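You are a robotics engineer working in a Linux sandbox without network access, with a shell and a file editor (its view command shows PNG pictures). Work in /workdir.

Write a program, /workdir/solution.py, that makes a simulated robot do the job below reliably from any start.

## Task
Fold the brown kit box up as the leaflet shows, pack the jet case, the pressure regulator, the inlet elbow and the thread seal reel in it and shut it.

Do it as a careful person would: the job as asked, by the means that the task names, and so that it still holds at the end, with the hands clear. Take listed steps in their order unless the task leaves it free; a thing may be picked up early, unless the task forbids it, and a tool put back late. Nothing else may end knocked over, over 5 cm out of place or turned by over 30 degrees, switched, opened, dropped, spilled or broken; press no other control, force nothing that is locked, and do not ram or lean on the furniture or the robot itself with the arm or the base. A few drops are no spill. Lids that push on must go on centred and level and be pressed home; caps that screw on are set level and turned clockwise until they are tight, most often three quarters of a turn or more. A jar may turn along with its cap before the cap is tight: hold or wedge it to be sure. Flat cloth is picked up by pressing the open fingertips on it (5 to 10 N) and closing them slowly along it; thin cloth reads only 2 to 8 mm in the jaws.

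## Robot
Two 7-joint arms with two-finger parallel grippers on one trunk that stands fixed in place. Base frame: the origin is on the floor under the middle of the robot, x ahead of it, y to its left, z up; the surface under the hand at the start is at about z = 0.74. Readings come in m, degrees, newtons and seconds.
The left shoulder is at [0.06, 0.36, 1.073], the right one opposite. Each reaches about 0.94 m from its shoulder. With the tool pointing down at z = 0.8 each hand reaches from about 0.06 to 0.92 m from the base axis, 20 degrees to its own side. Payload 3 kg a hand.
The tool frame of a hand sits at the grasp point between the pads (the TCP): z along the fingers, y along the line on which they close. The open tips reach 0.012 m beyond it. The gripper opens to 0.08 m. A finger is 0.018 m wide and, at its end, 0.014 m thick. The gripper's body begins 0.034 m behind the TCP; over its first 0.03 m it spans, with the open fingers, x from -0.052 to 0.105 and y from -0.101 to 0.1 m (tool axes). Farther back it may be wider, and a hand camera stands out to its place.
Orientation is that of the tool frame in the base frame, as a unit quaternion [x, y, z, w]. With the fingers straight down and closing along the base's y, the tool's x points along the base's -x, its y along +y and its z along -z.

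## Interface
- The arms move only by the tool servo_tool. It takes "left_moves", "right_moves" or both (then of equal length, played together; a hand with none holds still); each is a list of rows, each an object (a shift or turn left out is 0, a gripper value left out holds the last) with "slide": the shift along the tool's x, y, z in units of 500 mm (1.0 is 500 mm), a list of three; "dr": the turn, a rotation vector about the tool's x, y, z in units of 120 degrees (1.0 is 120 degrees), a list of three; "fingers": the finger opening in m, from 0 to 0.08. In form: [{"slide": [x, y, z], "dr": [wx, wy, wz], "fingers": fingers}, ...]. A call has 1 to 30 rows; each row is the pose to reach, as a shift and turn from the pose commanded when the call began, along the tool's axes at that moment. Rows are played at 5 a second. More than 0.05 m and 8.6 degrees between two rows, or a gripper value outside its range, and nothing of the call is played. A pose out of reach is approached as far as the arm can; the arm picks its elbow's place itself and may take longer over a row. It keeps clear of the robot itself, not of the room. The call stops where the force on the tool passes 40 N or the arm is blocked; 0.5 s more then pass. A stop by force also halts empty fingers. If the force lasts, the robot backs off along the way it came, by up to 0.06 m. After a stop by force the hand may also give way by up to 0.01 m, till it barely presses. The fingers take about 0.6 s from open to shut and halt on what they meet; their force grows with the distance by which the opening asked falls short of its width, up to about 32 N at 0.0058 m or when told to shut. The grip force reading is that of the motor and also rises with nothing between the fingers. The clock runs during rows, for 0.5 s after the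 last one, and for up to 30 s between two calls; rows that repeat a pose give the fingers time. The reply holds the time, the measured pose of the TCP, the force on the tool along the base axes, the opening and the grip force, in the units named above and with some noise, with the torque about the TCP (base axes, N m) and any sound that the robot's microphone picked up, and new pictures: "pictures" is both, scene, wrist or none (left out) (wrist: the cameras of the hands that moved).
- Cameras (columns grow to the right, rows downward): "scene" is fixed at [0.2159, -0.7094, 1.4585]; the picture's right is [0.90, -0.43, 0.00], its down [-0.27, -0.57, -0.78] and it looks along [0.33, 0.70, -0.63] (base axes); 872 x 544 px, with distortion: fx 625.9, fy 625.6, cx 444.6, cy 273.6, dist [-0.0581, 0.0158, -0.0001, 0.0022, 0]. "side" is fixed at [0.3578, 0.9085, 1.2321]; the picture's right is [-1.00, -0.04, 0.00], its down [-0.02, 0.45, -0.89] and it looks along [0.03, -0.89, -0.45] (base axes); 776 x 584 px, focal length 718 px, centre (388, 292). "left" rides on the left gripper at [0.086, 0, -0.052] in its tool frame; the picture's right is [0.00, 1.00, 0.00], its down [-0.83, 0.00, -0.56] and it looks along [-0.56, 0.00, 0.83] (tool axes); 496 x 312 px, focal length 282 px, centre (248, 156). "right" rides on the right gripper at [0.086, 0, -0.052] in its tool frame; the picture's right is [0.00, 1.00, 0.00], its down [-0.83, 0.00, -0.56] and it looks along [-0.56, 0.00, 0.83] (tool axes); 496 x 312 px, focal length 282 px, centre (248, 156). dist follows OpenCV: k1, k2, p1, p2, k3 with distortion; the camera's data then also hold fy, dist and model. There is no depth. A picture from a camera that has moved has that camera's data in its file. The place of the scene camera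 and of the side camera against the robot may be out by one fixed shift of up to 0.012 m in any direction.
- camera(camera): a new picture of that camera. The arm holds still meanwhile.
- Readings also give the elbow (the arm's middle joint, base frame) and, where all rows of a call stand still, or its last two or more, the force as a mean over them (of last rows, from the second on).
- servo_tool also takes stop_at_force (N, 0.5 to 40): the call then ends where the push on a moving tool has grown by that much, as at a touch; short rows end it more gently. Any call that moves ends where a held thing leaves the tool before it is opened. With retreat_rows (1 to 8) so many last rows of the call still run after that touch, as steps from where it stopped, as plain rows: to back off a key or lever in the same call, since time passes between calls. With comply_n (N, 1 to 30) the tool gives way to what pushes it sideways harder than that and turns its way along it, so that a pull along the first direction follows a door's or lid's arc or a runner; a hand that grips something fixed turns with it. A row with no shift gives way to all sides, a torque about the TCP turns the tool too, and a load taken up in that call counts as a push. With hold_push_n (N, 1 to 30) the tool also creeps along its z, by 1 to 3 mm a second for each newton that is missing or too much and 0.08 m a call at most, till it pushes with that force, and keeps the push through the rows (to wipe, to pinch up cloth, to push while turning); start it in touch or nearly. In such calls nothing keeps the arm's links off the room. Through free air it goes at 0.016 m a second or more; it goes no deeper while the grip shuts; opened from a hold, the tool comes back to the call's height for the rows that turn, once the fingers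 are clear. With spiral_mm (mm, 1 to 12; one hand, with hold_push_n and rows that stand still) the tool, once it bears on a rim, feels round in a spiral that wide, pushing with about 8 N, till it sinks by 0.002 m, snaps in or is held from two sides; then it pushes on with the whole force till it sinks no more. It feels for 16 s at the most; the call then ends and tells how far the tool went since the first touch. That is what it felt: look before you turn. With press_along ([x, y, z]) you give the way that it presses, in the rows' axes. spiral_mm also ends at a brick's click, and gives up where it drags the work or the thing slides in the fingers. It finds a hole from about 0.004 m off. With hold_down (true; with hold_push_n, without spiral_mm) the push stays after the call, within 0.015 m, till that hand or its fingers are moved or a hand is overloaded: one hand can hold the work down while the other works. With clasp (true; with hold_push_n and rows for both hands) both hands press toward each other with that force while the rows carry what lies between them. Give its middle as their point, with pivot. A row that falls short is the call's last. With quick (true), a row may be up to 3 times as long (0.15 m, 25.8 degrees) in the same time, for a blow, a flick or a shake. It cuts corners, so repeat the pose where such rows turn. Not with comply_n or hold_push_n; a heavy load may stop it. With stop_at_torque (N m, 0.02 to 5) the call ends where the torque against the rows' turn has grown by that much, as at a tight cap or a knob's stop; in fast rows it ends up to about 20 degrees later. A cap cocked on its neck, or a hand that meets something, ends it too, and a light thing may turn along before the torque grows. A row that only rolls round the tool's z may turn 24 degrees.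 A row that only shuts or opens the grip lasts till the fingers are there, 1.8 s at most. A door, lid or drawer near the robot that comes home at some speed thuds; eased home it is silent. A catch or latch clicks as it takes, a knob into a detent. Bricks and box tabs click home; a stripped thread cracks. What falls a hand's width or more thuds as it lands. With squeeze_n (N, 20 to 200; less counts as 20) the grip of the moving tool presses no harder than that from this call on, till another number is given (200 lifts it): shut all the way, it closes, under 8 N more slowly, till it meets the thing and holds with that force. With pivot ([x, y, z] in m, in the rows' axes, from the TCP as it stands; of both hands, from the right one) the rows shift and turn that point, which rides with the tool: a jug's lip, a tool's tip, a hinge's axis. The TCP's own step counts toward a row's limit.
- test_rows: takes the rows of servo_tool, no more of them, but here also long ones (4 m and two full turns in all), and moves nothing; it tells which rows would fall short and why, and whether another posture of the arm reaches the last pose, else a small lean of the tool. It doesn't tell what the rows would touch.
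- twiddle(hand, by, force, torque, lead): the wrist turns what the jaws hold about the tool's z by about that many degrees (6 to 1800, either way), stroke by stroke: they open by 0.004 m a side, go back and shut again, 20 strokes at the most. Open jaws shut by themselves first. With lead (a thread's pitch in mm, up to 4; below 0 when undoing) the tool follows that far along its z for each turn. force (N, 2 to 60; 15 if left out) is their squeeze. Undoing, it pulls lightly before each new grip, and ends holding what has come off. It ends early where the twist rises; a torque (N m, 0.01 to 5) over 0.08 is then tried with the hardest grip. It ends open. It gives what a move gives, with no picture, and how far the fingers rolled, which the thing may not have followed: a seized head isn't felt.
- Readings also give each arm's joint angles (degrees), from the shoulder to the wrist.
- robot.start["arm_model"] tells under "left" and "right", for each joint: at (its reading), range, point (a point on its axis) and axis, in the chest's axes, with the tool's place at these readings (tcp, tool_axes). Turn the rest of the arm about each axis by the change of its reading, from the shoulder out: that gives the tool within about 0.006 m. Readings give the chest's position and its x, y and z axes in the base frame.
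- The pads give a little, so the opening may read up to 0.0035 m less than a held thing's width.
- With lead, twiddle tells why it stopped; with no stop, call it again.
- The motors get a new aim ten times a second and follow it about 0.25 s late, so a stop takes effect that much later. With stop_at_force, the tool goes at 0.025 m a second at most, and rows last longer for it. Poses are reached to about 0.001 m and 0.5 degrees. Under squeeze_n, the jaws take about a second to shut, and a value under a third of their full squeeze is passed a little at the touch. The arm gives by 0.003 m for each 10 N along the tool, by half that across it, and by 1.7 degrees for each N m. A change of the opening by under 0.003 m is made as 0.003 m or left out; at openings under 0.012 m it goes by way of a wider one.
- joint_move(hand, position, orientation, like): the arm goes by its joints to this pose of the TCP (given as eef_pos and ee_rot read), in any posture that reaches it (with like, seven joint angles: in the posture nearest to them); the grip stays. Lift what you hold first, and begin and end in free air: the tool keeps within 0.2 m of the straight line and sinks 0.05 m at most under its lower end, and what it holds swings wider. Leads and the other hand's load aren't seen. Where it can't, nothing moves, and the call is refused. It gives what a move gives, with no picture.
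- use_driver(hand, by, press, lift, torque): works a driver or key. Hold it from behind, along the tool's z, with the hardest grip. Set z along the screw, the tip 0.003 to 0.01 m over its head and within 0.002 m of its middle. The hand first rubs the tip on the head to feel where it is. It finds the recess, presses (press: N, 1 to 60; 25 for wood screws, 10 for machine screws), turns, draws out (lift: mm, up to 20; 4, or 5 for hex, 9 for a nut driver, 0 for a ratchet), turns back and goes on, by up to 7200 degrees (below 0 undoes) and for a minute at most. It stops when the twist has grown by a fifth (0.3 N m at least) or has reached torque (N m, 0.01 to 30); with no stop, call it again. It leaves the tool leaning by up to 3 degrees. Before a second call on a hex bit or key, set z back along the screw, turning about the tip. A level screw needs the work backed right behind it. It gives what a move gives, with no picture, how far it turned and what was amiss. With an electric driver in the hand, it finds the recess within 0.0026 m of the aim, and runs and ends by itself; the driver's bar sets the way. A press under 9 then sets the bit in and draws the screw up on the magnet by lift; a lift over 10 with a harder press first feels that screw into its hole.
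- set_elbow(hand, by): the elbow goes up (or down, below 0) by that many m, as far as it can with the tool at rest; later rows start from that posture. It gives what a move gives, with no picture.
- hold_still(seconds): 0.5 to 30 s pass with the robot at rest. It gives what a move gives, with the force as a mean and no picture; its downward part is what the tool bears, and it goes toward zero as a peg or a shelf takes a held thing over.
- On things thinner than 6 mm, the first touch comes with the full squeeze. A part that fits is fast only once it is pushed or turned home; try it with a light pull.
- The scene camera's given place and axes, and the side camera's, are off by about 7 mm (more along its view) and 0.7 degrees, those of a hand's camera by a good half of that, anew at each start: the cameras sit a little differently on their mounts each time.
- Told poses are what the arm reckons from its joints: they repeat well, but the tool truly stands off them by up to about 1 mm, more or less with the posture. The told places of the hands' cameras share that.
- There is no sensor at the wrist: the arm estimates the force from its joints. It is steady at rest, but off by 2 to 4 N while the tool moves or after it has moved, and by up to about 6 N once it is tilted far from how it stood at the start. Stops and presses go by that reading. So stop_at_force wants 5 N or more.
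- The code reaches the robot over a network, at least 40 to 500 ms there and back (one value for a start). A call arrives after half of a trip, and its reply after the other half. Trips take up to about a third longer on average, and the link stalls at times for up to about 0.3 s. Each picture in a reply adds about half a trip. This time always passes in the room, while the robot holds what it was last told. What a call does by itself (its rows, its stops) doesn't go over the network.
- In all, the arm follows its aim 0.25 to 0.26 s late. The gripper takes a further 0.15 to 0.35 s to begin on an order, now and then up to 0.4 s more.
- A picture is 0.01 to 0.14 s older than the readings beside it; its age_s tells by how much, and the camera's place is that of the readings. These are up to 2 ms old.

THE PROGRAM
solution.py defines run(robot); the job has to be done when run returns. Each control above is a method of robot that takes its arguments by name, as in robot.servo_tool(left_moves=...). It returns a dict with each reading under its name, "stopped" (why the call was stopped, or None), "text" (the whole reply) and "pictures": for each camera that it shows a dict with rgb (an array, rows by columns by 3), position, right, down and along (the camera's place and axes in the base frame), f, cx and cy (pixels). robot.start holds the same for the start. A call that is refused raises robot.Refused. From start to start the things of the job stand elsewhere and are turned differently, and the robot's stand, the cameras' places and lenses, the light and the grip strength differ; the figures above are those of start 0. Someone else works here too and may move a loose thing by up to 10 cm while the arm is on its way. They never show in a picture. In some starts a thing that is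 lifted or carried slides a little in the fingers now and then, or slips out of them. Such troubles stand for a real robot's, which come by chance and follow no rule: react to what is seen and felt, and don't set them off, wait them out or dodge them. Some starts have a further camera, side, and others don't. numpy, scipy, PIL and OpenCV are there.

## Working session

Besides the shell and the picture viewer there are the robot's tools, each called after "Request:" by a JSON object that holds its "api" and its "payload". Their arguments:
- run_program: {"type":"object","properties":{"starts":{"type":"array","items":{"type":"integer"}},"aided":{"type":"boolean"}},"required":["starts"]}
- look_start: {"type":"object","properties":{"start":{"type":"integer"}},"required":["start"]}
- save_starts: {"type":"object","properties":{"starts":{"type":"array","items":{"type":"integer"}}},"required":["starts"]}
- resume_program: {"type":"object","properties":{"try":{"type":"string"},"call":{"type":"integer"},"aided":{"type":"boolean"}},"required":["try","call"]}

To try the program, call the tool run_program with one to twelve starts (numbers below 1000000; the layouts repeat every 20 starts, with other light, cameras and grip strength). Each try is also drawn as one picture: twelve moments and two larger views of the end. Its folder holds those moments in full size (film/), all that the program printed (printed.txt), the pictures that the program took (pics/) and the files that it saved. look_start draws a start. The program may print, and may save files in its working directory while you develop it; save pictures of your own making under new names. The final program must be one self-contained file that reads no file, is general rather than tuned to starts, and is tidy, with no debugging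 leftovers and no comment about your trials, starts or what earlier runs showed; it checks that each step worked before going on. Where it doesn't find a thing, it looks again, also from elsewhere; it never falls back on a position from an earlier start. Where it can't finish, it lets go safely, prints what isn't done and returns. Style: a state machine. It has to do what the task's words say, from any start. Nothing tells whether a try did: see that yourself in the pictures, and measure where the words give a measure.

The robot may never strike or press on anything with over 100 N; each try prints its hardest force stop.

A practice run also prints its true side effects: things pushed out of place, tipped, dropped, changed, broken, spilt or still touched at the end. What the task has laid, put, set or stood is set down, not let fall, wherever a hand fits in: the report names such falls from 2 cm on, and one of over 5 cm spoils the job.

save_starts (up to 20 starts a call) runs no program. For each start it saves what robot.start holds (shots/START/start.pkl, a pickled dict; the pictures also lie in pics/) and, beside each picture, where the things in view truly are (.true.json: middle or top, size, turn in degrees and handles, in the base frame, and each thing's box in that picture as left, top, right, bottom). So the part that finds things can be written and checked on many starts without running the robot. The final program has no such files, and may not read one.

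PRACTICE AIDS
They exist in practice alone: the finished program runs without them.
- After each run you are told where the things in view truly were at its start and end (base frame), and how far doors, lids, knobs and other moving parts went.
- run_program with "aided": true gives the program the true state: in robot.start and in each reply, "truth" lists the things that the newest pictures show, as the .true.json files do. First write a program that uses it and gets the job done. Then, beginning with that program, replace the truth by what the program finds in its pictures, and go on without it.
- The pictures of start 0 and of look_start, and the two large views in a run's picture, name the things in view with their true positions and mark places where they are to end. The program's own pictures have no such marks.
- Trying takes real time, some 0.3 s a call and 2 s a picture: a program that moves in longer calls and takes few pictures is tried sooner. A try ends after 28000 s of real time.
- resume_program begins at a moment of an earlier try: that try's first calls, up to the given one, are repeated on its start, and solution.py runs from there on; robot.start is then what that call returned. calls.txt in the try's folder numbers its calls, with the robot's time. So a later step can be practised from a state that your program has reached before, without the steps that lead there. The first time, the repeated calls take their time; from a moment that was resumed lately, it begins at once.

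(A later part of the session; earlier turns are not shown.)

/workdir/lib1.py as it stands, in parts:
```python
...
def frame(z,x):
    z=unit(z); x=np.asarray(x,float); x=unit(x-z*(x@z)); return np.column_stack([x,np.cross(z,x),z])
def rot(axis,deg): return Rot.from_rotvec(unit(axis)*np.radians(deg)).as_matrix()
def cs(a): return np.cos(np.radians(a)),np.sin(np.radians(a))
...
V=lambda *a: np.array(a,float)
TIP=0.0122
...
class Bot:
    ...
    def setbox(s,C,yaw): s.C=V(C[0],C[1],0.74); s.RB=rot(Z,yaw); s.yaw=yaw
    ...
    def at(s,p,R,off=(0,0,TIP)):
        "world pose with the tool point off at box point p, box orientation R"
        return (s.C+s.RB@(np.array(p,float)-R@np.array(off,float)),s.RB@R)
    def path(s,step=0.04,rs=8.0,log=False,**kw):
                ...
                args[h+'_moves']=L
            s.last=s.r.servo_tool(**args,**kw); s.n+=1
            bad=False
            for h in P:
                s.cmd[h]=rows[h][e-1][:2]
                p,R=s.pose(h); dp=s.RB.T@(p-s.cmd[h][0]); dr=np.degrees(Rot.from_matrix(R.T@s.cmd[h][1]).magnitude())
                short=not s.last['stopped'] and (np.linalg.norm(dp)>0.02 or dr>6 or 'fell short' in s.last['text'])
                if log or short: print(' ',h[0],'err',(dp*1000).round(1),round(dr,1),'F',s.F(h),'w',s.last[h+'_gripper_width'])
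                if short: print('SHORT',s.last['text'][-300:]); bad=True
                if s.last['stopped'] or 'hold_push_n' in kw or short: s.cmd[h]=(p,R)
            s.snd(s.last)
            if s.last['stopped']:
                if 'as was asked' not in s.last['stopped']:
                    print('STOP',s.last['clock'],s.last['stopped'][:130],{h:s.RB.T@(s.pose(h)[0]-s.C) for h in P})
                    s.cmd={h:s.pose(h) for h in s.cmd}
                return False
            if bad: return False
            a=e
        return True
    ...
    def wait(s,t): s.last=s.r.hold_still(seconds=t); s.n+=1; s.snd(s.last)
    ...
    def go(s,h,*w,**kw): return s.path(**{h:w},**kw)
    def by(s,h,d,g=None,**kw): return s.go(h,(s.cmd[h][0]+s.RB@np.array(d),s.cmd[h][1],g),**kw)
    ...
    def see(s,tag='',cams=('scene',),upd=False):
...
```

```bash
cd /workdir && for f in f1 f2 f3 f4 f5 f6 f7; do echo "#### $f"; cat $f.py; done
```

```text
#### f1
def fold(b,h,hinge,out,L,cam,top=178,rpush=None):
    "pad-lift a flat panel and fold it right over. hinge point, outward direction, panel length"
    hinge=V(*hinge); out=V(*out)
    R=rot(np.cross(Z,out),1.8)@frame(-Z,cam)
    sg=np.sign(R[:,1]@out); off=(0,0.04*sg,TIP)
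    P=lambda u,z,st=0.04: b.at(hinge+out*u+Z*(z+0.0005),R,off)+(0.08,st)
    r=L-0.005
    b.go(h,P(L+0.007,0.09),P(L+0.007,0.01)); b.sync(h)
    def stroke(a1):
        b.go(h,P(L+0.007,0.003,0.01),P(L+0.007,-0.001,0.001),P(r+0.001,-0.001,0.002),*[P(r*cs(a)[0],r*cs(a)[1],0.01) for a in np.linspace(0,a1,int(a1/5)+1)],log=True)
    for k in range(3):
        stroke(50); A=b.see('s',('right',))
        if A.get('RS' if out[0]>0 else 'LS',0)>35: break
        b.go(h,P(L+0.007,0.04))
    rp=rpush or L-0.012
    b.go(h,P(0.6*L*0.9,0.62*L,0.008),P(0.001,rp,0.008),*[P(rp*cs(a)[0]+0.001*cs(a)[1],0.001+rp*cs(a)[1]-0.001*cs(a)[0],0.008) for a in np.linspace(90,165,7)],log=True)
    b.see('165')
    return P
def run(robot):
    b=Bot(robot)
    RL=rot(X,-40)@frame(-Z,-Y)
    b.go('right',b.at((0.1,-0.1,0.12),frame(-Z,-Y)))
    for sx in (1,-1):
        hold(b,'left',(-0.02*sx,0.122,0.002),RL,(-0.0088,0,TIP),0.009)
        P=fold(b,'right',(0.096*sx,0.025,0),(sx,0,0),0.05,-Y)
        for z in (0.006,0.002,-0.002):
            b.go('right',P(-0.038,z,0.002),log=True); b.see(z,('right',))
        for k in range(2):
            b.go('right',*[P(0.042*cs(a)[0]+0.002,0.004+0.042*cs(a)[1],0.015) for a in np.linspace(165,60,6)]); b.see('rel',('right',))
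            if k==0 and sx>0:
                b.go('right',*[P(0.038*cs(a)[0],0.002+0.038*cs(a)[1],0.012) for a in np.linspace(75,170,7)],P(-0.038,0.0,0.002),log=True); b.see('again',('right',))
            else: break
        b.by('right',[0,0,0.06]); b.by('left',[0,0,0.05])
        b.see('done',upd=True)
#### f2
DOWN=frame(-Z,-X)
def ear(b,h,sx,sy,top=155,g=0.004):
    def P(e,z=0.028,g=g,st=0.02,rho=0.043):
        d=V(-sx*cs(e)[1],sy*cs(e)[0],0)
        return b.at(V(sx*0.096,sy*0.075,z)+rho*d,frame(-Z,d*sx))+(g,st)
    b.go(h,P(-10,0.1,0.06,0.04),P(-10,0.06,0.06,0.04)); b.sync(h)
    b.go(h,P(-10,g=0.06)); b.go(h,P(-5)); b.see('grip',(h,))
    b.go(h,*[P(e) for e in np.linspace(0,90,7)],log=True); b.see('e90',(h,))
    b.go(h,*[P(e) for e in np.linspace(90,top-10,5)],log=True); b.see('e',(h,))
    b.go(h,P(top),log=True); b.see('e',(h,))
    b.r.hold_still(seconds=1.0); b.n+=1
    b.go(h,*[P(e) for e in np.linspace(top,88,5)]); b.go(h,P(88,g=0.03)); b.go(h,P(88,0.1,0.03)); b.see('rel',(h,))
def run(robot):
    b=Bot(robot); b.see('start',upd=True)
    b.go('right',b.at((0,-0.16,0.12),frame(-Z,-Y)))
    RL=rot(X,-40)@frame(-Z,-Y)
    hold(b,'left',(0,0.122,0.002),RL,(-0.0088,0,TIP),0.007)
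    ear(b,'right',1,-1); ear(b,'right',-1,-1,165)
    b.see('front ears',upd=True)
    b.by('left',[0,0,0.08]); b.go('left',b.at((0,0.25,0.15),DOWN))
    b.go('right',b.at((0,-0.13,0.1),rot(X,40)@frame(-Z,Y)))
    hold(b,'right',(0,-0.122,0.002),rot(X,40)@frame(-Z,Y),(-0.0088,0,TIP),0.007)
    ear(b,'left',1,1,160,0.0); ear(b,'left',-1,1,160,0.006)
    b.by('right',[0,0,0.08]); b.go('left',b.at((0,0.25,0.15),DOWN)); b.go('right',b.at((0,-0.2,0.12),DOWN))
    b.see('ears',('scene','side'),upd=True)
#### f3
DOWN=frame(-Z,-X)
def run(robot):
    b=Bot(robot); b.see('start',upd=True); h='right'
    RL=rot(X,-40)@frame(-Z,-Y)
    hold(b,'left',(0,0.122,0.002),RL,(-0.0088,0,TIP),0.008)
    R=rot(X,1.8)@DOWN
    P=lambda y,z,st=0.04: b.at((0,y,z+0.0005),R,(0,-0.04,TIP))+(0.08,st)
    arc=lambda a,r: P(-0.078-r*cs(a)[0],r*cs(a)[1],0.01)
    b.go(h,P(-0.191,0.09),P(-0.191,0.01)); b.sync(h)
    for k in range(3):
        b.go(h,P(-0.191,0.003,0.01),P(-0.191,-0.001,0.001),P(-0.181,-0.001,0.002),log=True)
        b.go(h,*[arc(a,0.102) for a in np.linspace(0,20,5)])
        b.go(h,*[arc(a,0.101) for a in np.linspace(25,45,5)],log=True)
        A=b.see('lift',('right',))
        if A.get('FW',0)>15: break
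        b.go(h,P(-0.191,0.09))
    b.go(h,arc(55,0.088),arc(70,0.08),arc(88,0.075),log=True); b.see('push',('right',))
    b.go(h,P(-0.13,0.07,0.02),P(-0.17,0.07),P(-0.2,0.13),P(-0.25,0.13)); b.see('rel',('right',))
    def Q(y,z,t,w,st=0.008): return b.at((0,y,z),rot(X,t)@DOWN,(0,-w/2,TIP))+(w,st)
    b.go(h,Q(-0.25,0.1,35,0.04,0.04),Q(-0.22,0.03,35,0.04,0.04))
    b.go(h,Q(-0.15,0.03,35,0.04),Q(-0.125,0.035,35,0.04),Q(-0.10,0.035,35,0.04),Q(-0.081,0.032,35,0.04),Q(-0.081,0.03,15,0.04),Q(-0.081,0.024,0,0.034),Q(-0.081,0.018,0,0.024),log=True); b.see('v6',('right',))
    for k in range(3):
        b.go(h,Q(-0.080,0.018,0,0.012)[:2]+(0.0,)); b.r.hold_still(seconds=1); b.n+=1; b.grip(h,0.0,log=True); b.see('v7',('right',))
        if b.last['right_gripper_width']<0.011: break
        b.by(h,[0,0,0.003],log=True); b.see('up',('right',))
        if b.last['right_gripper_width']<0.011: break
        b.go(h,Q(-0.081,0.018,0,0.024))
    b.grip(h,0.03); b.by(h,[0,0,0.07]); b.by('left',[0,0,0.07]); b.see('end',('right',))
#### f4
DOWN=frame(-Z,-X)
def run(robot):
    b=Bot(robot); h='right'; b.setbox((0.554,-0.036),20)
    def Q(y,z,t,w,st=0.008): return b.at((0,y,z),rot(X,t)@DOWN,(0,-w/2,TIP))+(w,st)
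    def s(t):
        b.wait(0.5); b.grip(h,0.0,log=True); b.see(t,('right',))
    b.go(h,Q(-0.081,0.014,0,0.024))
    b.go(h,Q(-0.080,0.014,0,0.012)[:2]+(0.0,)); s('low')
    b.go(h,Q(-0.081,0.015,-5,0.008)[:2]+(0.0,)); s('tilt')
    b.go(h,Q(-0.083,0.016,-10,0.008)[:2]+(0.0,)); s('tilt2')
    b.by(h,[0,0,-0.005]); s('down')
    b.grip(h,0.03); b.by(h,[0,0,0.07]); b.see('end',('right',))
    b.go(h,b.at((0,-0.075,0.07),DOWN)+(0.0,)); b.go(h,b.at((0,-0.075,0.057),DOWN)+(0.0,0.004),b.at((0,-0.075,0.044),DOWN)+(0.0,0.001),log=True); b.see('press',('right',))
    b.by(h,[0,0,0.04]); b.see('end',('right',))
#### f5
DOWN=frame(-Z,-X)
def lift(b,h,hinge,out,L,cam,name,w=0.08,a1=50):
    hinge=V(*hinge); out=V(*out)
    R=rot(np.cross(Z,out),np.degrees(0.0025/w))@frame(-Z,cam)
    sg=np.sign(R[:,1]@out); off=(0,w/2*sg,TIP)
    P=lambda u,z,st=0.04: b.at(hinge+out*u+Z*(z+0.0005),R,off)+(w,st)
    r=L-0.005
    b.go(h,P(L+0.007,0.09),P(L+0.007,0.01)); b.sync(h)
    for k in range(3):
        b.go(h,P(L+0.007,0.003,0.01),P(L+0.007,-0.001,0.001),P(r+0.001,-0.001,0.002),*[P(r*cs(a)[0],r*cs(a)[1],0.01) for a in np.linspace(0,a1,int(a1/5)+1)],log=True)
        A=b.see('s',(h,))
        if A.get(name,0)>30: break
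        b.go(h,P(L+0.007,0.04))
    return P
def over(b,h,P,L,zs):
    rp=L-0.011
    b.go(h,P(0.54*L,0.62*L,0.008),P(0.001,rp,0.008),*[P(rp*cs(a)[0]+0.001*cs(a)[1],0.001+rp*cs(a)[1]-0.001*cs(a)[0],0.008) for a in np.linspace(90,155,6)],log=True)
    b.see('155',(h,))
    for z in zs:
        b.go(h,P(-rp,z,0.002),log=True); b.see(z,(h,))
    b.wait(1.0)
    b.go(h,*[P((rp+0.003)*cs(a)[0]+0.002,0.004+(rp+0.003)*cs(a)[1],0.015) for a in np.linspace(165,65,6)],P(0.02,0.09)); b.see('rel',(h,))
def run(robot):
    b=Bot(robot); b.setbox((0.555,-0.036),20)
    b.by('left',[0,0,0.08])
    RL=rot(X,-40)@frame(-Z,-Y); RR=rot(X,40)@frame(-Z,Y)
    for sx in (1,-1):
        hold(b,'left',(0,0.295,0.002),RL,(-0.0088,0,TIP),0.009)
        if sx>0: b.go('right',b.at((0,0.1,0.12),frame(-Z,-Y)))
        P=lift(b,'right',(0.0917*sx,0.195,0),(sx,0,0),0.043,-Y,'RW' if sx>0 else 'LW')
        over(b,'right',P,0.043,(0.012,) if sx>0 else (0.009,0.005,0.001))
        b.by('left',[0,0,0.02]); b.see('done',('scene',),upd=True)
    b.by('left',[0,0,0.08])
    b.go('right',b.at((0,0.1,0.15),DOWN)); b.go('left',b.at((0,0.35,0.15),DOWN)); b.see('wings',('scene','side'),upd=True)
#### f6
DOWN=frame(-Z,-X)
def lift(b,h,hinge,out,L,cam,name,w=0.08,a1=50):
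    hinge=V(*hinge); out=V(*out)
    R=rot(np.cross(Z,out),np.degrees(0.0025/w))@frame(-Z,cam)
    sg=np.sign(R[:,1]@out); off=(0,w/2*sg,TIP)
    P=lambda u,z,st=0.04: b.at(hinge+out*u+Z*(z+0.0005),R,off)+(w,st)
    r=L-0.005
    b.go(h,P(L+0.007,0.09),P(L+0.007,0.01)); b.sync(h)
    for k in range(3):
        b.go(h,P(L+0.007,0.003,0.01),P(L+0.007,-0.001,0.001),P(r+0.001,-0.001,0.002),*[P(r*cs(a)[0],r*cs(a)[1],0.01) for a in np.linspace(0,a1,int(a1/5)+1)],log=True)
        A=b.see('s',(h,))
        if A.get(name,0)>30: break
        b.go(h,P(L+0.007,0.04))
    return P
def over(b,h,P,L,zs):
    rp=L-0.011
    b.go(h,P(0.54*L,0.62*L,0.008),P(0.001,rp,0.008),*[P(rp*cs(a)[0]+0.001*cs(a)[1],0.001+rp*cs(a)[1]-0.001*cs(a)[0],0.008) for a in np.linspace(90,155,6)],log=True)
    b.see('155',(h,))
    for z in zs:
        b.go(h,P(-rp,z,0.002),log=True); b.see(z,(h,))
    b.wait(1.0)
    b.go(h,*[P((rp+0.003)*cs(a)[0]+0.002,0.004+(rp+0.003)*cs(a)[1],0.015) for a in np.linspace(165,65,6)],P(0.02,0.09)); b.see('rel',(h,))
def run(robot):
    b=Bot(robot); b.setbox((0.559,-0.032),21)
    RR=rot(X,40)@frame(-Z,Y); off=(-0.0088,0,TIP)
    b.go('right',b.at((0,0.12,0.13),RR))
    hold(b,'right',(-0.01,0.155,0.002),RR,off,0.009)
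    P=lift(b,'left',(0.05,0.2762,0),(0,1,0),0.043,-X,'FL',0.06)
    b.go('left',P(0.023,0.027,0.008),P(0.008,0.031,0.008),log=True); b.see('80',('left',)); b.wait(1)
    b.go('left',P(0.045,0.02,0.02))
    b.by('right',[0,0,0.08]); b.go('right',b.at((0,-0.075,0.12),RR,off))
    hold(b,'right',(0,-0.076,0.054),RR,off,0.008)
    over(b,'left',P,0.043,(0.008,0.004))
    b.see('flap',('scene','side'),upd=True)
#### f7
DOWN=frame(-Z,-X)
def lidpt(T,BW,s):
    return V(0.078+0.051*cs(BW)[0]+s*cs(T)[0],0.001+0.051*cs(BW)[1]+s*cs(T)[1])
def run(robot):
    b=Bot(robot); b.setbox((0.56,-0.033),21); h='left'
    RR=rot(X,40)@frame(-Z,Y); off=(-0.0088,0,TIP)
    R=rot(X,-1.8)@DOWN
    P=lambda y,z,st=0.04: b.at((0.0,y,z+0.0005),R,(0,0.04,TIP))+(0.08,st)
    b.go(h,P(0.29,0.09),P(0.285,0.01)); b.sync(h)
    for k in range(3):
        b.go(h,P(0.285,0.003,0.01),P(0.285,-0.001,0.001),P(0.274,-0.001,0.002),log=True)
        pts=[lidpt(T,T-(12+0.35*T),0.147)-V(0,0.002) for T in (15,22,30,40,50)]
        b.go(h,P(0.274,0.01,0.004),*[P(*p,0.012) for p in pts],log=True)
        A=b.see('lift',(h,'scene'))
        if A.get('BW',0)>10: break
        b.go(h,P(0.285,0.09))
    pts=[lidpt(T,0.56*T,s) for T,s in((60,0.135),(75,0.128),(90,0.125),(100,0.125))]
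    b.go(h,*[P(*p,0.015) for p in pts],log=True); b.wait(1); b.see('100',(h,'scene'))
    b.go(h,*[P(*p,0.03) for p in pts[::-1]],P(0.24,0.14),P(0.26,0.2)); b.see('rel',(h,'scene'))
    def Q(T,BW,s,p,st=0.012,d=0):
        y,z=lidpt(T,BW,s); n=V(0,cs(T)[1],-cs(T)[0])
        return b.at(V(0,y,z)+n*(0.001-d+0.0088*abs(cs(p-180+T)[1])),rot(X,-p)@frame(-Z,-Y))+(0.08,st)
    b.go(h,b.at((0,0.31,0.2),DOWN)); b.go(h,Q(35,20,0.15,55,0.04),Q(40,22,0.125,55,0.04)); b.see('under',('scene',))
    b.go(h,Q(60,34,0.125,55),Q(80,45,0.125,55),Q(105,60,0.125,55),log=True); b.see('105',('scene',))
    b.go(h,Q(110,80,0.07,55),log=True); b.see('110',('scene',))
    b.by('right',[0,0,0.012]); b.go('right',b.at((0,-0.11,0.07),RR,off),b.at((0,-0.11,0.02),RR,off),b.at((0,-0.0795,0.03),RR,(0.0088,0,TIP))+(None,0.01))
    for T,BW,s,p in ((125,85,0.06,50),(135,85,0.06,45),(145,85,0.06,40),(160,85,0.06,35),(170,86,0.06,30),(179,89,0.06,25)):
        b.go(h,Q(T,BW,s,p,0.006),log=True); b.see(T,('scene','side'))
    b.go(h,Q(180,90,0.06,25,0.002,0.005),log=True); b.see('press',('scene','side'))
    b.by(h,[0,0,0.06],step=0.005); b.see('end',('scene','side'))
```

View /workdir/tmp/leaf.png

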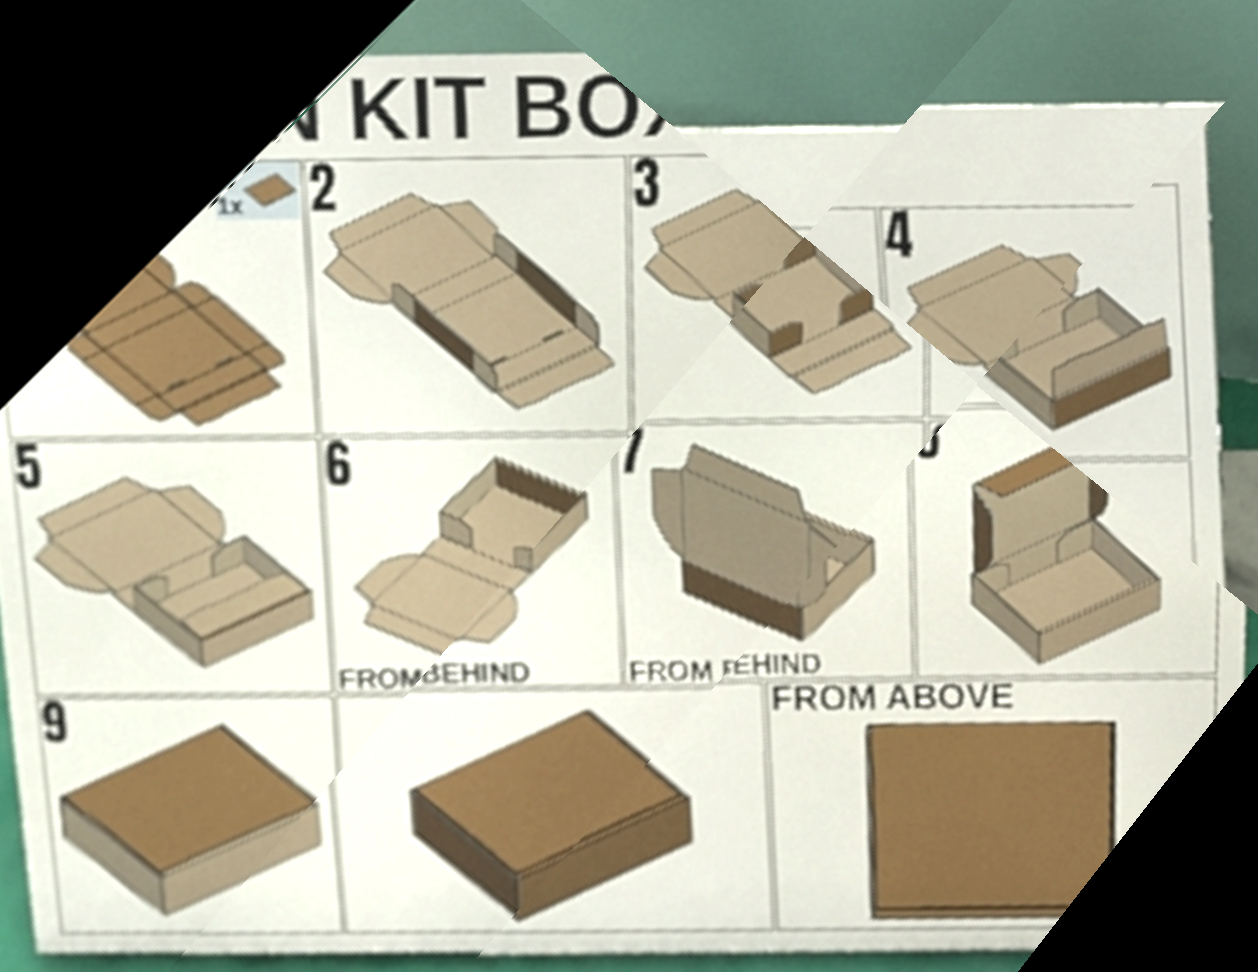

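```bash
cd /workdir && cat > f8.py <<'EOF'
DOWN=frame(-Z,-X)
def lidpt(T,BW,s,n=0):
    return V(0,0.078+0.051*cs(BW)[0]+s*cs(T)[0]-n*cs(T)[1],0.001+0.051*cs(BW)[1]+s*cs(T)[1]+n*cs(T)[0])
def run(robot):
    b=Bot(robot); b.setbox((0.56,-0.033),21); h='left'
    RR=rot(X,40)@frame(-Z,Y); off=(-0.0088,0,TIP)
    def G(T,t,g,n=0.026,st=0.02,ds=0.002):
        fl=t-T   # flap lean relative to lid normal
        return b.at(lidpt(T,T,0.1472+ds)+rot(X,t)@V(0,0,n),rot(X,t)@DOWN,(0,0,0))+(g,st)
    b.go(h,G(0,7,0.04,0.1,0.04),G(0,7,0.04,ds=0,st=0.04)); b.go(h,G(0,7,0.0,ds=0),log=True); b.see('grip',(h,))
    for Ts in ((10,20,30),(40,50,60),(70,80,90)):
        b.go(h,*[G(T,min(T+7,7+T*0.65+8),0.0) for T in Ts],log=True); b.see(Ts[-1],('scene',))
    b.wait(1.5)
    b.go(h,*[G(T,min(T+7,7+T*0.65+8),0.0) for T in (80,70,60,50)],log=True)
    b.go(h,G(50,48,0.04)); b.go(h,G(50,48,0.04,0.09)); b.see('rel',('scene',))
    def Q(T,BW,s,p,st=0.015,d=0):
        return b.at(lidpt(T,BW,s,d-0.001),rot(X,-p)@frame(-Z,-Y),(0.0088,0,TIP))+(0.06,st)
    b.go(h,b.at((0,0.25,0.25),DOWN)); b.go(h,Q(35,35,0.20,45,0.04),Q(35,35,0.125,45,0.04)); b.see('under',('scene',))
    b.go(h,*[Q(T,T,0.12,p) for T,p in ((50,45),(65,40),(80,30),(92,25))],log=True); b.see('90',('scene',))
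    b.go(h,*[Q(T,90,0.12,p) for T,p in ((105,22),(120,20),(135,20))],log=True); b.see('135',('scene','side'))
    b.by('right',[0,0,0.01]); b.by('right',[0,-0.1,0.03])
    for T in (150,160,170,177):
        b.go(h,Q(T,90,0.121,20,0.006),log=True); b.see(T,('scene',))
    b.go(h,Q(180,90,0.121,20,0.002,0.004),log=True); b.see('press',('scene','side'))
    b.by(h,[0,0,0.02],step=0.004); b.see('up',('scene',))
    b.by(h,[0,0.05,0.12],step=0.02); b.see('end',('scene','side'))
EOF
cat lib1.py f8.py > solution.py
```

```text
(no output)
```

Request:
{"api": "resume_program", "payload": {"try": "026_start13", "call": 229, "aided": true}}

```text
start 13: the program ran to its end; ended at 365 s after 40 calls; force stops 0; side effects: none; picture: runs/028_start13/film.png
truly, at the start (base frame, m): brown kit box middle [0.565, -0.047, 0.741], turned 10.0 degrees; jet case middle [0.357, -0.238, 0.75], turned 70.0 degrees; brown kit box inside top [0.565, -0.045, 0.742], turned 10.0 degrees; pressure regulator middle [0.691, -0.398, 0.751], turned 170.0 degrees; inlet elbow middle [0.355, 0.31, 0.75], turned 160.0 degrees; thread seal reel middle [0.546, 0.339, 0.749], turned 58.0 degrees; brown kit box left front ear middle [0.463, -0.171, 0.741], turned to -0.0 degrees (shut 90.0, open 0.0); brown kit box right lid wing middle [0.639, 0.175, 0.741], turned to 0.0 degrees (shut 90.0, open 0.0); brown kit box lid flap middle [0.513, 0.246, 0.741], turned to 0.0 degrees (shut 90.0, open 0.0); brown kit box wall top middle [0.588, -0.176, 0.741], turned to -0.0 degrees (shut 90.0, open 0.0); brown kit box front wall middle [0.583, -0.149, 0.741], turned to -0.0 degrees (shut 90.0, open 0.0); brown kit box inner wall middle [0.593, -0.204, 0.741], turned to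 -0.0 degrees (shut 90.0, open 0.0); brown kit box left side middle [0.445, -0.068, 0.741], turned to 0.0 degrees (shut 90.0, open 0.0); brown kit box lid middle [0.53, 0.153, 0.741], turned to 0.0 degrees (shut 90.0, open 0.0); brown kit box right back ear middle [0.666, 0.076, 0.741], turned to 0.0 degrees (shut 90.0, open 0.0); brown kit box back wall middle [0.547, 0.055, 0.741], turned to -0.0 degrees (shut 90.0, open 0.0)
truly, at the end (base frame, m): brown kit box middle [0.561, -0.033, 0.741], turned 20.0 degrees; jet case middle [0.357, -0.238, 0.75], turned 70.0 degrees; brown kit box inside top [0.56, -0.032, 0.742], turned 20.0 degrees; pressure regulator middle [0.691, -0.398, 0.751], turned 170.0 degrees; inlet elbow middle [0.355, 0.31, 0.75], turned 160.0 degrees; thread seal reel middle [0.546, 0.339, 0.749], turned 58.0 degrees; brown kit box wall top middle [0.587, -0.104, 0.792], turned to 89.6 degrees (shut 90.0, open 0.0); brown kit box front wall middle [0.588, -0.107, 0.767], turned to 89.4 degrees (shut 90.0, open 0.0); brown kit box left side middle [0.47, -0.067, 0.767], turned to 89.8 degrees (shut 90.0, open 0.0); brown kit box right side middle [0.651, 0.0, 0.767], turned to 89.5 degrees (shut 90.0, open 0.0); leaflet middle [0.844, -0.081, 0.873], turned -91.0 degrees; brown kit box left back ear middle [0.469, 0.015, 0.766], turned to 85.3 degrees (shut 90.0, open 0.0); brown kit box right back ear middle [0.598, 0.064, 0.767], turned to 84.3 degrees (shut 90.0, open 0.0); brown kit box lid flap middle [0.467, 0.219, 0.803], turned to 86.3 degrees (shut 90.0, open 0.0); brown kit box left lid wing middle [0.407, 0.122, 0.787], turned to 98.2 degrees (shut 90.0, open 0.0); brown kit box right lid wing middle [0.578, 0.186, 0.787], turned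 to 89.3 degrees (shut 90.0, open 0.0)
truly, parts that move: brown kit box left front ear turns from 90 (shut) to 0 (open) degrees: -0 at the start, -0 to -0 on the way, -0 at the end; brown kit box right lid wing turns from 90 (shut) to 0 (open) degrees: 0 at the start, 0 to 89.3 on the way, 89.3 at the end; brown kit box lid flap turns from 90 (shut) to 0 (open) degrees: 0 at the start, 0 to 96.8 on the way, 86.3 at the end; brown kit box wall top turns from 90 (shut) to 0 (open) degrees: -0 at the start, -0 to 89.6 on the way, 89.6 at the end; brown kit box front wall turns from 90 (shut) to 0 (open) degrees: -0 at the start, -0 to 90.4 on the way, 89.4 at the end; brown kit box inner wall turns from 90 (shut) to 0 (open) degrees: -0 at the start, -0 to 91.4 on the way, 89.6 at the end; brown kit box left side turns from 90 (shut) to 0 (open) degrees: 0 at the start, 0 to 90.1 on the way, 89.8 at the end; brown kit box lid turns from 90 (shut) to 0 (open) degrees: 0 at the start, -0.4 to 14.6 on the way, -0.4 at the end
w 0.0601
SHORT r_width: 0.08
right_grip_force: 0.0
right_joint angles: [6.1, 32.5, 0.6, 109.9, 46.2, 59.0, 43.4]
right_elbow: [0.2979, -0.3331, 1.2949]
left joints allow a turn about the tool's z of: [360.0, 0.0]
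chest position: [0.0, -0.0001, 1.0732]
chest axes: [[1.0, 0.0, 0.0], [0.0, 1.0, 0.0], [0.0, 0.0, 1.0]]
#26 150 t357 ([0.561, -0.033, 0.741], 20.0, 0) BW=12 FW=89 IW=90 LBE=85 LS=90 LW=98 RBE=84 RW=89 WT=90
  l err [  0.9 111.4  68.3] 6.5 F [-0.5  0.5  0.1] w 0.0601
SHORT per_width: 0.08
right_grip_force: 0.0
right_joint angles: [6.1, 32.5, 0.6, 109.9, 46.2, 59.0, 43.4]
right_elbow: [0.2982, -0.334, 1.295]
left joints allow a turn about the tool's z of: [360.0, 0.0]
chest position: [0.0, -0.0001, 1.0732]
chest axes: [[1.0, 0.0, 0.0], [0.0, 1.0, 0.0], [0.0, 0.0, 1.0]]
#28 160 t358 ([0.561, -0.033, 0.741], 20.0, 0) BW=12 FW=89 IW=90 LBE=85 LS=90 LW=98 RBE=84 RW=89 WT=90
  l err [  1.2 115.4  85.5] 6.9 F [ 0.8 -0.1  0. ] w 0.0601
SHORT per_width: 0.08
right_grip_force: 0.1
right_joint angles: [6.1, 32.5, 0.6, 109.9, 46.2, 59.0, 43.4]
right_elbow: [0.2982, -0.334, 1.295]
left joints allow a turn about the tool's z of: [360.0, 0.0]
chest position: [0.0, -0.0001, 1.0732]
chest axes: [[1.0, 0.0, 0.0], [0.0, 1.0, 0.0], [0.0, 0.0, 1.0]]
#30 170 t359 ([0.561, -0.033, 0.741], 20.0, 0) BW=12 FW=89 IW=90 LBE=85 LS=90 LW=98 RBE=84 RW=89 WT=90
  l err [  1.1 114.9  97.3] 7.6 F [1.6 1.3 0. ] w 0.0601
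SHORT 0.08
right_grip_force: 0.1
right_joint angles: [6.1, 32.5, 0.6, 109.9, 46.2, 59.0, 43.4]
right_elbow: [0.2982, -0.334, 1.295]
left joints allow a turn about the tool's z of: [360.0, 0.0]
chest position: [-0.0001, -0.0001, 1.0732]
chest axes: [[1.0, 0.0, 0.0001], [0.0, 1.0, 0.0], [-0.0001, 0.0, 1.0]]
#32 177 t360 ([0.561, -0.033, 0.741], 20.0, 0) BW=12 FW=89 IW=90 LBE=85 LS=90 LW=98 RBE=84 RW=89 WT=90
  l err [ 0.1 41.9 37.7] 3.0 F [ 0.3 -0.7 -0.1] w 0.0601
SHORT per_width: 0.08
right_grip_force: 0.2
right_joint angles: [6.1, 32.5, 0.6, 109.9, 46.2, 59.0, 43.4]
right_elbow: [0.2982, -0.334, 1.295]
left joints allow a turn about the tool's z of: [360.0, 0.0]
chest position: [0.0, -0.0001, 1.0732]
chest axes: [[1.0, 0.0, 0.0], [0.0, 1.0, 0.0], [0.0, 0.0, 1.0]]
#35 press t361 ([0.561, -0.033, 0.741], 20.0, 0) BW=12 FW=89 IW=90 LBE=85 LS=90 LW=98 RBE=84 RS=90 WT=90
#37 up t363 ([0.561, -0.033, 0.741], 20.0, 0) BW=12 FW=89 IW=90 LBE=85 LS=90 LW=98 RBE=84 RW=89 WT=90
#40 end t365 ([0.561, -0.033, 0.741], 20.0, 0) FL=86 FW=89 IW=90 LBE=85 LS=90 LW=98 RBE=84 RS=90 WT=90
```

```bash
cd /workdir && grep -v -E "^(right_|left_|chest|left joints|right joints)" runs/028_start13/printed.txt | cut -c1-250 | head -50
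```

```text
  l err [-0.3 -0.4  0.6] 0.2 F [ 0.8 -0.8 -0.9] w 0.0023
#3 grip t331 ([0.56, -0.033, 0.741], 21.0, 0) FL=97 FW=90 IW=91 LS=90 LW=98 RS=90 RW=89 WT=88
  l err [-0.5  0.8  0.6] 0.5 F [ 0.1  0.7 -0.7] w 0.0023
#5 30 t333 ([0.561, -0.033, 0.745], 21.0, 3) FL=93 FW=90 IW=91 LID=14 LS=90 LW=98 RBE=84 RS=90 RW=89 WT=88
  l err [-0.3 10.1 -5.5] 2.0 F [ 0.6  0.3 -1.1] w 0.0023
#7 60 t335 ([0.561, -0.032, 0.743], 21.0, 1) FL=82 FW=90 IW=90 LID=15 LS=90 LW=98 RBE=86 RS=90 RW=89 WT=89
  l err [ -0.2 114.  -24.5] 21.5 F [ 0.4 -0.  -1.2] w 0.0023
SHORT ight_grip_force: 0.1
#9 90 t336 ([0.561, -0.032, 0.743], 20.0, 1) FL=82 FW=90 IW=90 LID=15 LS=90 LW=98 RBE=86 RS=90 RW=89 WT=89
  l err [ -0.1 -20.4  12.3] 4.5 F [ 1.2 -0.5 -1.3] w 0.0023
SHORT ight_grip_force: 0.0
#14 rel t342 ([0.561, -0.033, 0.741], 21.0, 0) BW=12 FL=86 FW=89 IW=90 LBE=85 LS=90 RBE=84 RS=90 WT=89
#17 under t348 ([0.561, -0.033, 0.741], 20.0, 0) BW=12 FL=86 FW=89 IW=90 LS=90 LW=98 RS=90 RW=89 WT=90
  l err [ 1.7 10.4 -3.5] 1.1 F [ 0.  -1.1 -0.5] w 0.0601
#19 90 t352 ([0.561, -0.033, 0.741], 20.0, 0) BW=12 FW=89 IW=90 LBE=85 LS=90 LW=98 RBE=84 RS=90 WT=90
  l err [ 1.3 88.9 29.7] 6.1 F [-1.2 -0.1  0.7] w 0.0601
SHORT .08
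#22 135 t353 ([0.561, -0.033, 0.741], 20.0, 0) BW=12 FW=89 IW=90 LBE=85 LS=90 LW=98 RBE=84 RS=90 WT=90
  l err [  1.2 105.1  51. ] 6.5 F [-1.4  1.1 -1.5] w 0.0601
SHORT r_width: 0.08
#26 150 t357 ([0.561, -0.033, 0.741], 20.0, 0) BW=12 FW=89 IW=90 LBE=85 LS=90 LW=98 RBE=84 RW=89 WT=90
  l err [  0.9 111.4  68.3] 6.5 F [-0.5  0.5  0.1] w 0.0601
SHORT per_width: 0.08
#28 160 t358 ([0.561, -0.033, 0.741], 20.0, 0) BW=12 FW=89 IW=90 LBE=85 LS=90 LW=98 RBE=84 RW=89 WT=90
  l err [  1.2 115.4  85.5] 6.9 F [ 0.8 -0.1  0. ] w 0.0601
SHORT per_width: 0.08
#30 170 t359 ([0.561, -0.033, 0.741], 20.0, 0) BW=12 FW=89 IW=90 LBE=85 LS=90 LW=98 RBE=84 RW=89 WT=90
  l err [  1.1 114.9  97.3] 7.6 F [1.6 1.3 0. ] w 0.0601
SHORT 0.08
#32 177 t360 ([0.561, -0.033, 0.741], 20.0, 0) BW=12 FW=89 IW=90 LBE=85 LS=90 LW=98 RBE=84 RW=89 WT=90
  l err [ 0.1 41.9 37.7] 3.0 F [ 0.3 -0.7 -0.1] w 0.0601
SHORT per_width: 0.08
#35 press t361 ([0.561, -0.033, 0.741], 20.0, 0) BW=12 FW=89 IW=90 LBE=85 LS=90 LW=98 RBE=84 RS=90 WT=90
#37 up t363 ([0.561, -0.033, 0.741], 20.0, 0) BW=12 FW=89 IW=90 LBE=85 LS=90 LW=98 RBE=84 RW=89 WT=90
#40 end t365 ([0.561, -0.033, 0.741], 20.0, 0) FL=86 FW=89 IW=90 LBE=85 LS=90 LW=98 RBE=84 RS=90 WT=90
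```

View /workdir/runs/028_start13/film.png

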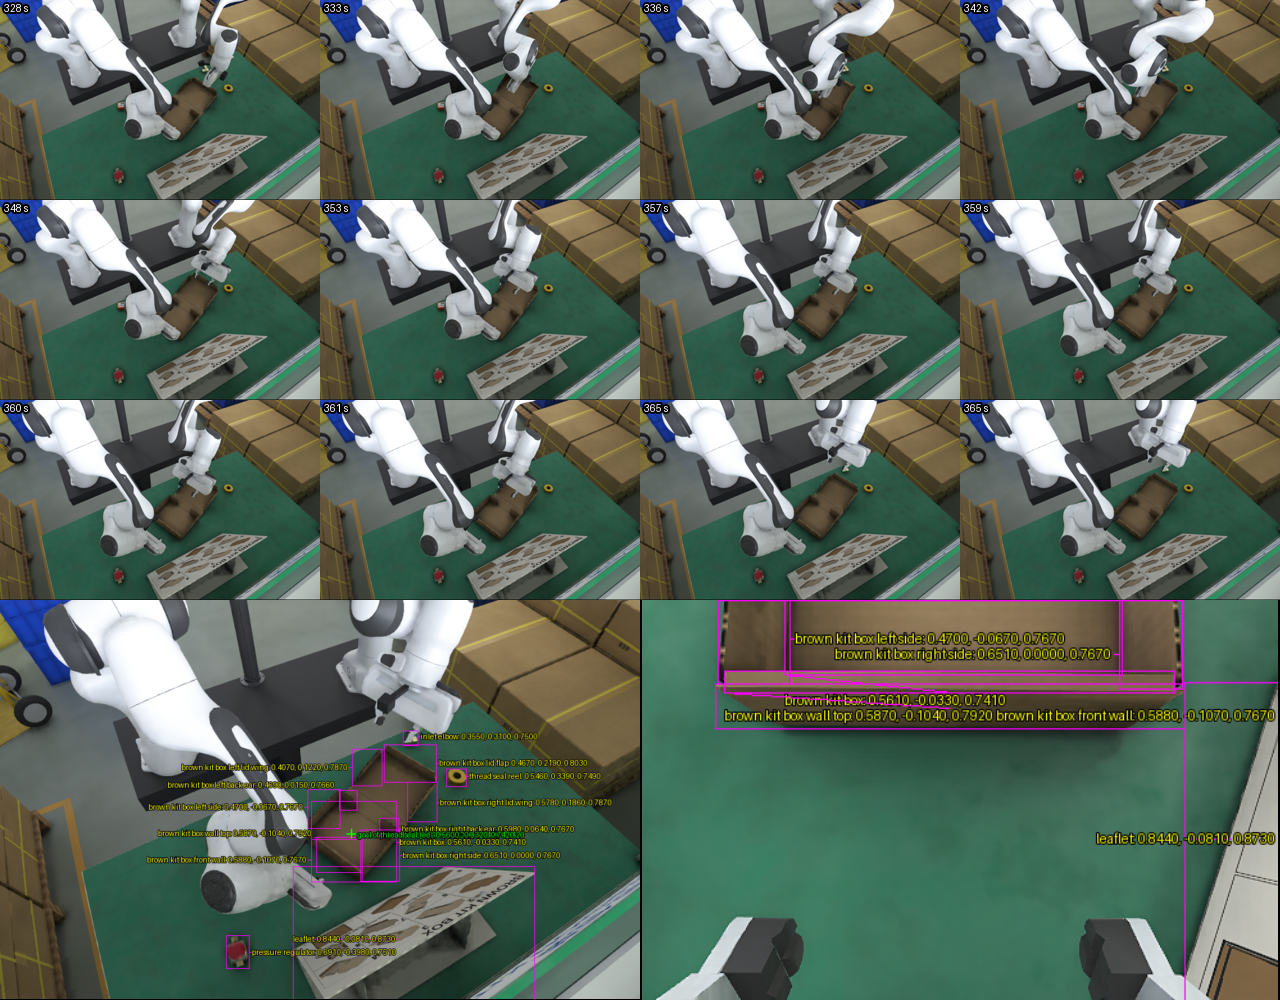

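```bash
cd /workdir && sed -n 1,30p runs/028_start13/printed.txt | cut -c1-300; sed -n 225,245p runs/028_start13/calls.txt | cut -c1-300; python3 -c "
import pickle
s=pickle.load(open('shots/13/start.pkl','rb'))
import pprint; pprint.pprint(s['arm_model'],width=200,compact=True)"
```

```text
  l err [-0.3 -0.4  0.6] 0.2 F [ 0.8 -0.8 -0.9] w 0.0023
#3 grip t331 ([0.56, -0.033, 0.741], 21.0, 0) FL=97 FW=90 IW=91 LS=90 LW=98 RS=90 RW=89 WT=88
  l err [-0.5  0.8  0.6] 0.5 F [ 0.1  0.7 -0.7] w 0.0023
#5 30 t333 ([0.561, -0.033, 0.745], 21.0, 3) FL=93 FW=90 IW=91 LID=14 LS=90 LW=98 RBE=84 RS=90 RW=89 WT=88
  l err [-0.3 10.1 -5.5] 2.0 F [ 0.6  0.3 -1.1] w 0.0023
#7 60 t335 ([0.561, -0.032, 0.743], 21.0, 1) FL=82 FW=90 IW=90 LID=15 LS=90 LW=98 RBE=86 RS=90 RW=89 WT=89
  l err [ -0.2 114.  -24.5] 21.5 F [ 0.4 -0.  -1.2] w 0.0023
SHORT ight_grip_force: 0.1
right_joint angles: [12.5, 34.9, 5.2, 112.7, 52.2, 49.6, 44.8]
right_elbow: [0.301, -0.299, 1.2849]
left joints allow a turn about the tool's z of: [310.0, -20.0]
chest position: [-0.0003, 0.0, 1.0732]
chest axes: [[1.0, 0.0, 0.0003], [0.0, 1.0, -0.0001], [-0.0003, 0.0001, 1.0]]
#9 90 t336 ([0.561, -0.032, 0.743], 20.0, 1) FL=82 FW=90 IW=90 LID=15 LS=90 LW=98 RBE=86 RS=90 RW=89 WT=89
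  l err [ -0.1 -20.4  12.3] 4.5 F [ 1.2 -0.5 -1.3] w 0.0023
SHORT ight_grip_force: 0.0
right_joint angles: [12.5, 34.9, 5.2, 112.7, 52.2, 49.6, 44.8]
right_elbow: [0.301, -0.299, 1.2849]
left joints allow a turn about the tool's z of: [310.0, -20.0]
chest position: [-0.0003, 0.0, 1.0732]
chest axes: [[1.0, 0.0, 0.0003], [0.0, 1.0, -0.0001], [-0.0003, 0.0001, 1.0]]
#14 rel t342 ([0.561, -0.033, 0.741], 21.0, 0) BW=12 FL=86 FW=89 IW=90 LBE=85 LS=90 RBE=84 RS=90 WT=89
#17 under t348 ([0.561, -0.033, 0.741], 20.0, 0) BW=12 FL=86 FW=89 IW=90 LS=90 LW=98 RS=90 RW=89 WT=90
  l err [ 1.7 10.4 -3.5] 1.1 F [ 0.  -1.1 -0.5] w 0.0601
#19 90 t352 ([0.561, -0.033, 0.741], 20.0, 0) BW=12 FW=89 IW=90 LBE=85 LS=90 LW=98 RBE=84 RS=90 WT=90
  l err [ 1.3 88.9 29.7] 6.1 F [-1.2 -0.1  0.7] w 0.0601
SHORT .08
right_grip_force: 0.0
right_joint angles: [12.5, 34.9, 5.2, 112.7, 52.2, 49.6, 44.8]
right_elbow: [0.301, -0.299, 1.2849]
225 325.6 s hold_still
226 327.9 s servo_tool
227 327.9 s camera
228 328.1 s camera
229 328.2 s camera
230 329.6 s servo_tool
231 331.0 s servo_tool
232 331.0 s camera
233 333.0 s servo_tool
234 333.1 s camera
235 334.9 s servo_tool
236 335.0 s camera
237 335.8 s servo_tool
238 335.9 s camera
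239 338.0 s hold_still
240 338.8 s servo_tool
241 340.2 s servo_tool
242 341.6 s servo_tool
243 341.7 s camera
244 344.2 s servo_tool
245 347.9 s servo_tool
{'left': {'at': [5.66, 9.13, 3.08, 121.96, -0.63, 48.87, 9.2],
          'axis': [[0.0, 0.0, -1.0], [0.0986, 0.9951, 0.0], [-0.1579, 0.0156, -0.9873], [0.1513, 0.9884, -0.0085], [-0.7443, 0.1196, 0.6571], [0.1585, 0.9874, -0.0002], [-0.0009, 0.0004, 1.0]],
          'point': [[0.06, 0.36, 0.0], [0.06, 0.36, 0.0], [0.1099, 0.3551, 0.312], [0.1904, 0.3426, 0.2989], [0.5299, 0.289, 0.1088], [0.5299, 0.289, 0.1088], [0.6169, 0.275, 0.0019]],
          'range': [[-164.0, 164.0], [-99.0, 99.0], [-164.0, 164.0], [6.0, 174.0], [-164.0, 164.0], [-33.0, 179.0], [-209.0, 119.0]],
          'slides': [False, False, False, False, False, False, False],
          'tcp': [0.6169, 0.275, -0.0981],
          'tool_axes': [[-1.0, -0.0013, -0.0009], [-0.0013, 1.0, -0.0004], [0.0009, -0.0004, -1.0]]},
 'right': {'at': [17.16, -8.54, 5.4, 142.37, 1.1, 46.1, 21.62],
           'axis': [[0.0, 0.0, 1.0], [-0.295, 0.9555, 0.0], [-0.142, -0.0438, 0.9889], [-0.3826, 0.9238, -0.014], [0.6699, 0.2669, -0.6928], [-0.3703, 0.9289, -0.0001], [0.0008, 0.0002, -1.0]],
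           'point': [[0.06, -0.36, 0.0], [0.06, -0.36, 0.0], [0.0151, -0.3738, 0.3125], [0.0905, -0.3425, 0.3247], [0.4002, -0.2173, 0.1181], [0.4002, -0.2173, 0.1181], [0.482, -0.1847, 0.0112]],
           'range': [[-164.0, 164.0], [-99.0, 99.0], [-164.0, 164.0], [6.0, 174.0], [-164.0, 164.0], [-33.0, 179.0], [-209.0, 119.0]],
           'slides': [False, False, False, False, False, False, False],
           'tcp': [0.4821, -0.1847, -0.0888],
           'tool_axes': [[-1.0, -0.002, -0.0008], [-0.002, 1.0, 0.0002], [0.0008, 0.0002, -1.0]]}}
```

```bash
cd /workdir && python3 - <<'EOF'
import re
s=open('lib1.py').read()
s=s.replace("""                if short: print('SHORT',s.last['text'][-300:]); bad=True""","""                if short:
                    bad=True; p0,R0=p,R; P1,R1=s.cmd[h]
                    t=s.r.test_rows(**{h+'_moves':[{'slide':list(R0.T@(P1-p0)/0.5),'dr':list(np.degrees(Rot.from_matrix(R0.T@R1).as_rotvec())/120)}]}); s.n+=1
                    print('SHORT',s.last[h+'_joint angles'],t['text'][:300])""")
open('lib1.py','w').write(s)
EOF
cat > f9.py <<'EOF'
DOWN=frame(-Z,-X)
def run(robot):
    b=Bot(robot); b.setbox((0.56,-0.033),21); h='left'
    def j(t): print(t,b.last['left_joint angles'],b.last['left_elbow'])
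    j('start')
    b.go(h,b.at((0,0.25,0.25),DOWN)); j('a')
    b.go(h,b.at((0,0.16,0.2),rot(X,50)@DOWN)); j('b')
    b.go(h,b.at((0,0.06,0.2),rot(X,70)@DOWN)); j('c')
    b.go(h,b.at((0,0.25,0.25),DOWN)); j('a')
    b.go(h,b.at((0,0.2,0.2),rot(X,-30)@frame(-Z,-Y))); j('d')
    b.go(h,b.at((0,0.0,0.15),rot(X,-20)@frame(-Z,-Y))); j('e')
    b.go(h,b.at((0,0.25,0.25),DOWN)); j('a')
    b.go(h,b.at((0,0.1,0.2),DOWN)); j('f')
    b.go(h,b.at((0,0.0,0.15),rot(X,-20)@DOWN)); j('g')
EOF
cat lib1.py f9.py > solution.py
```

```text
(no output)
```

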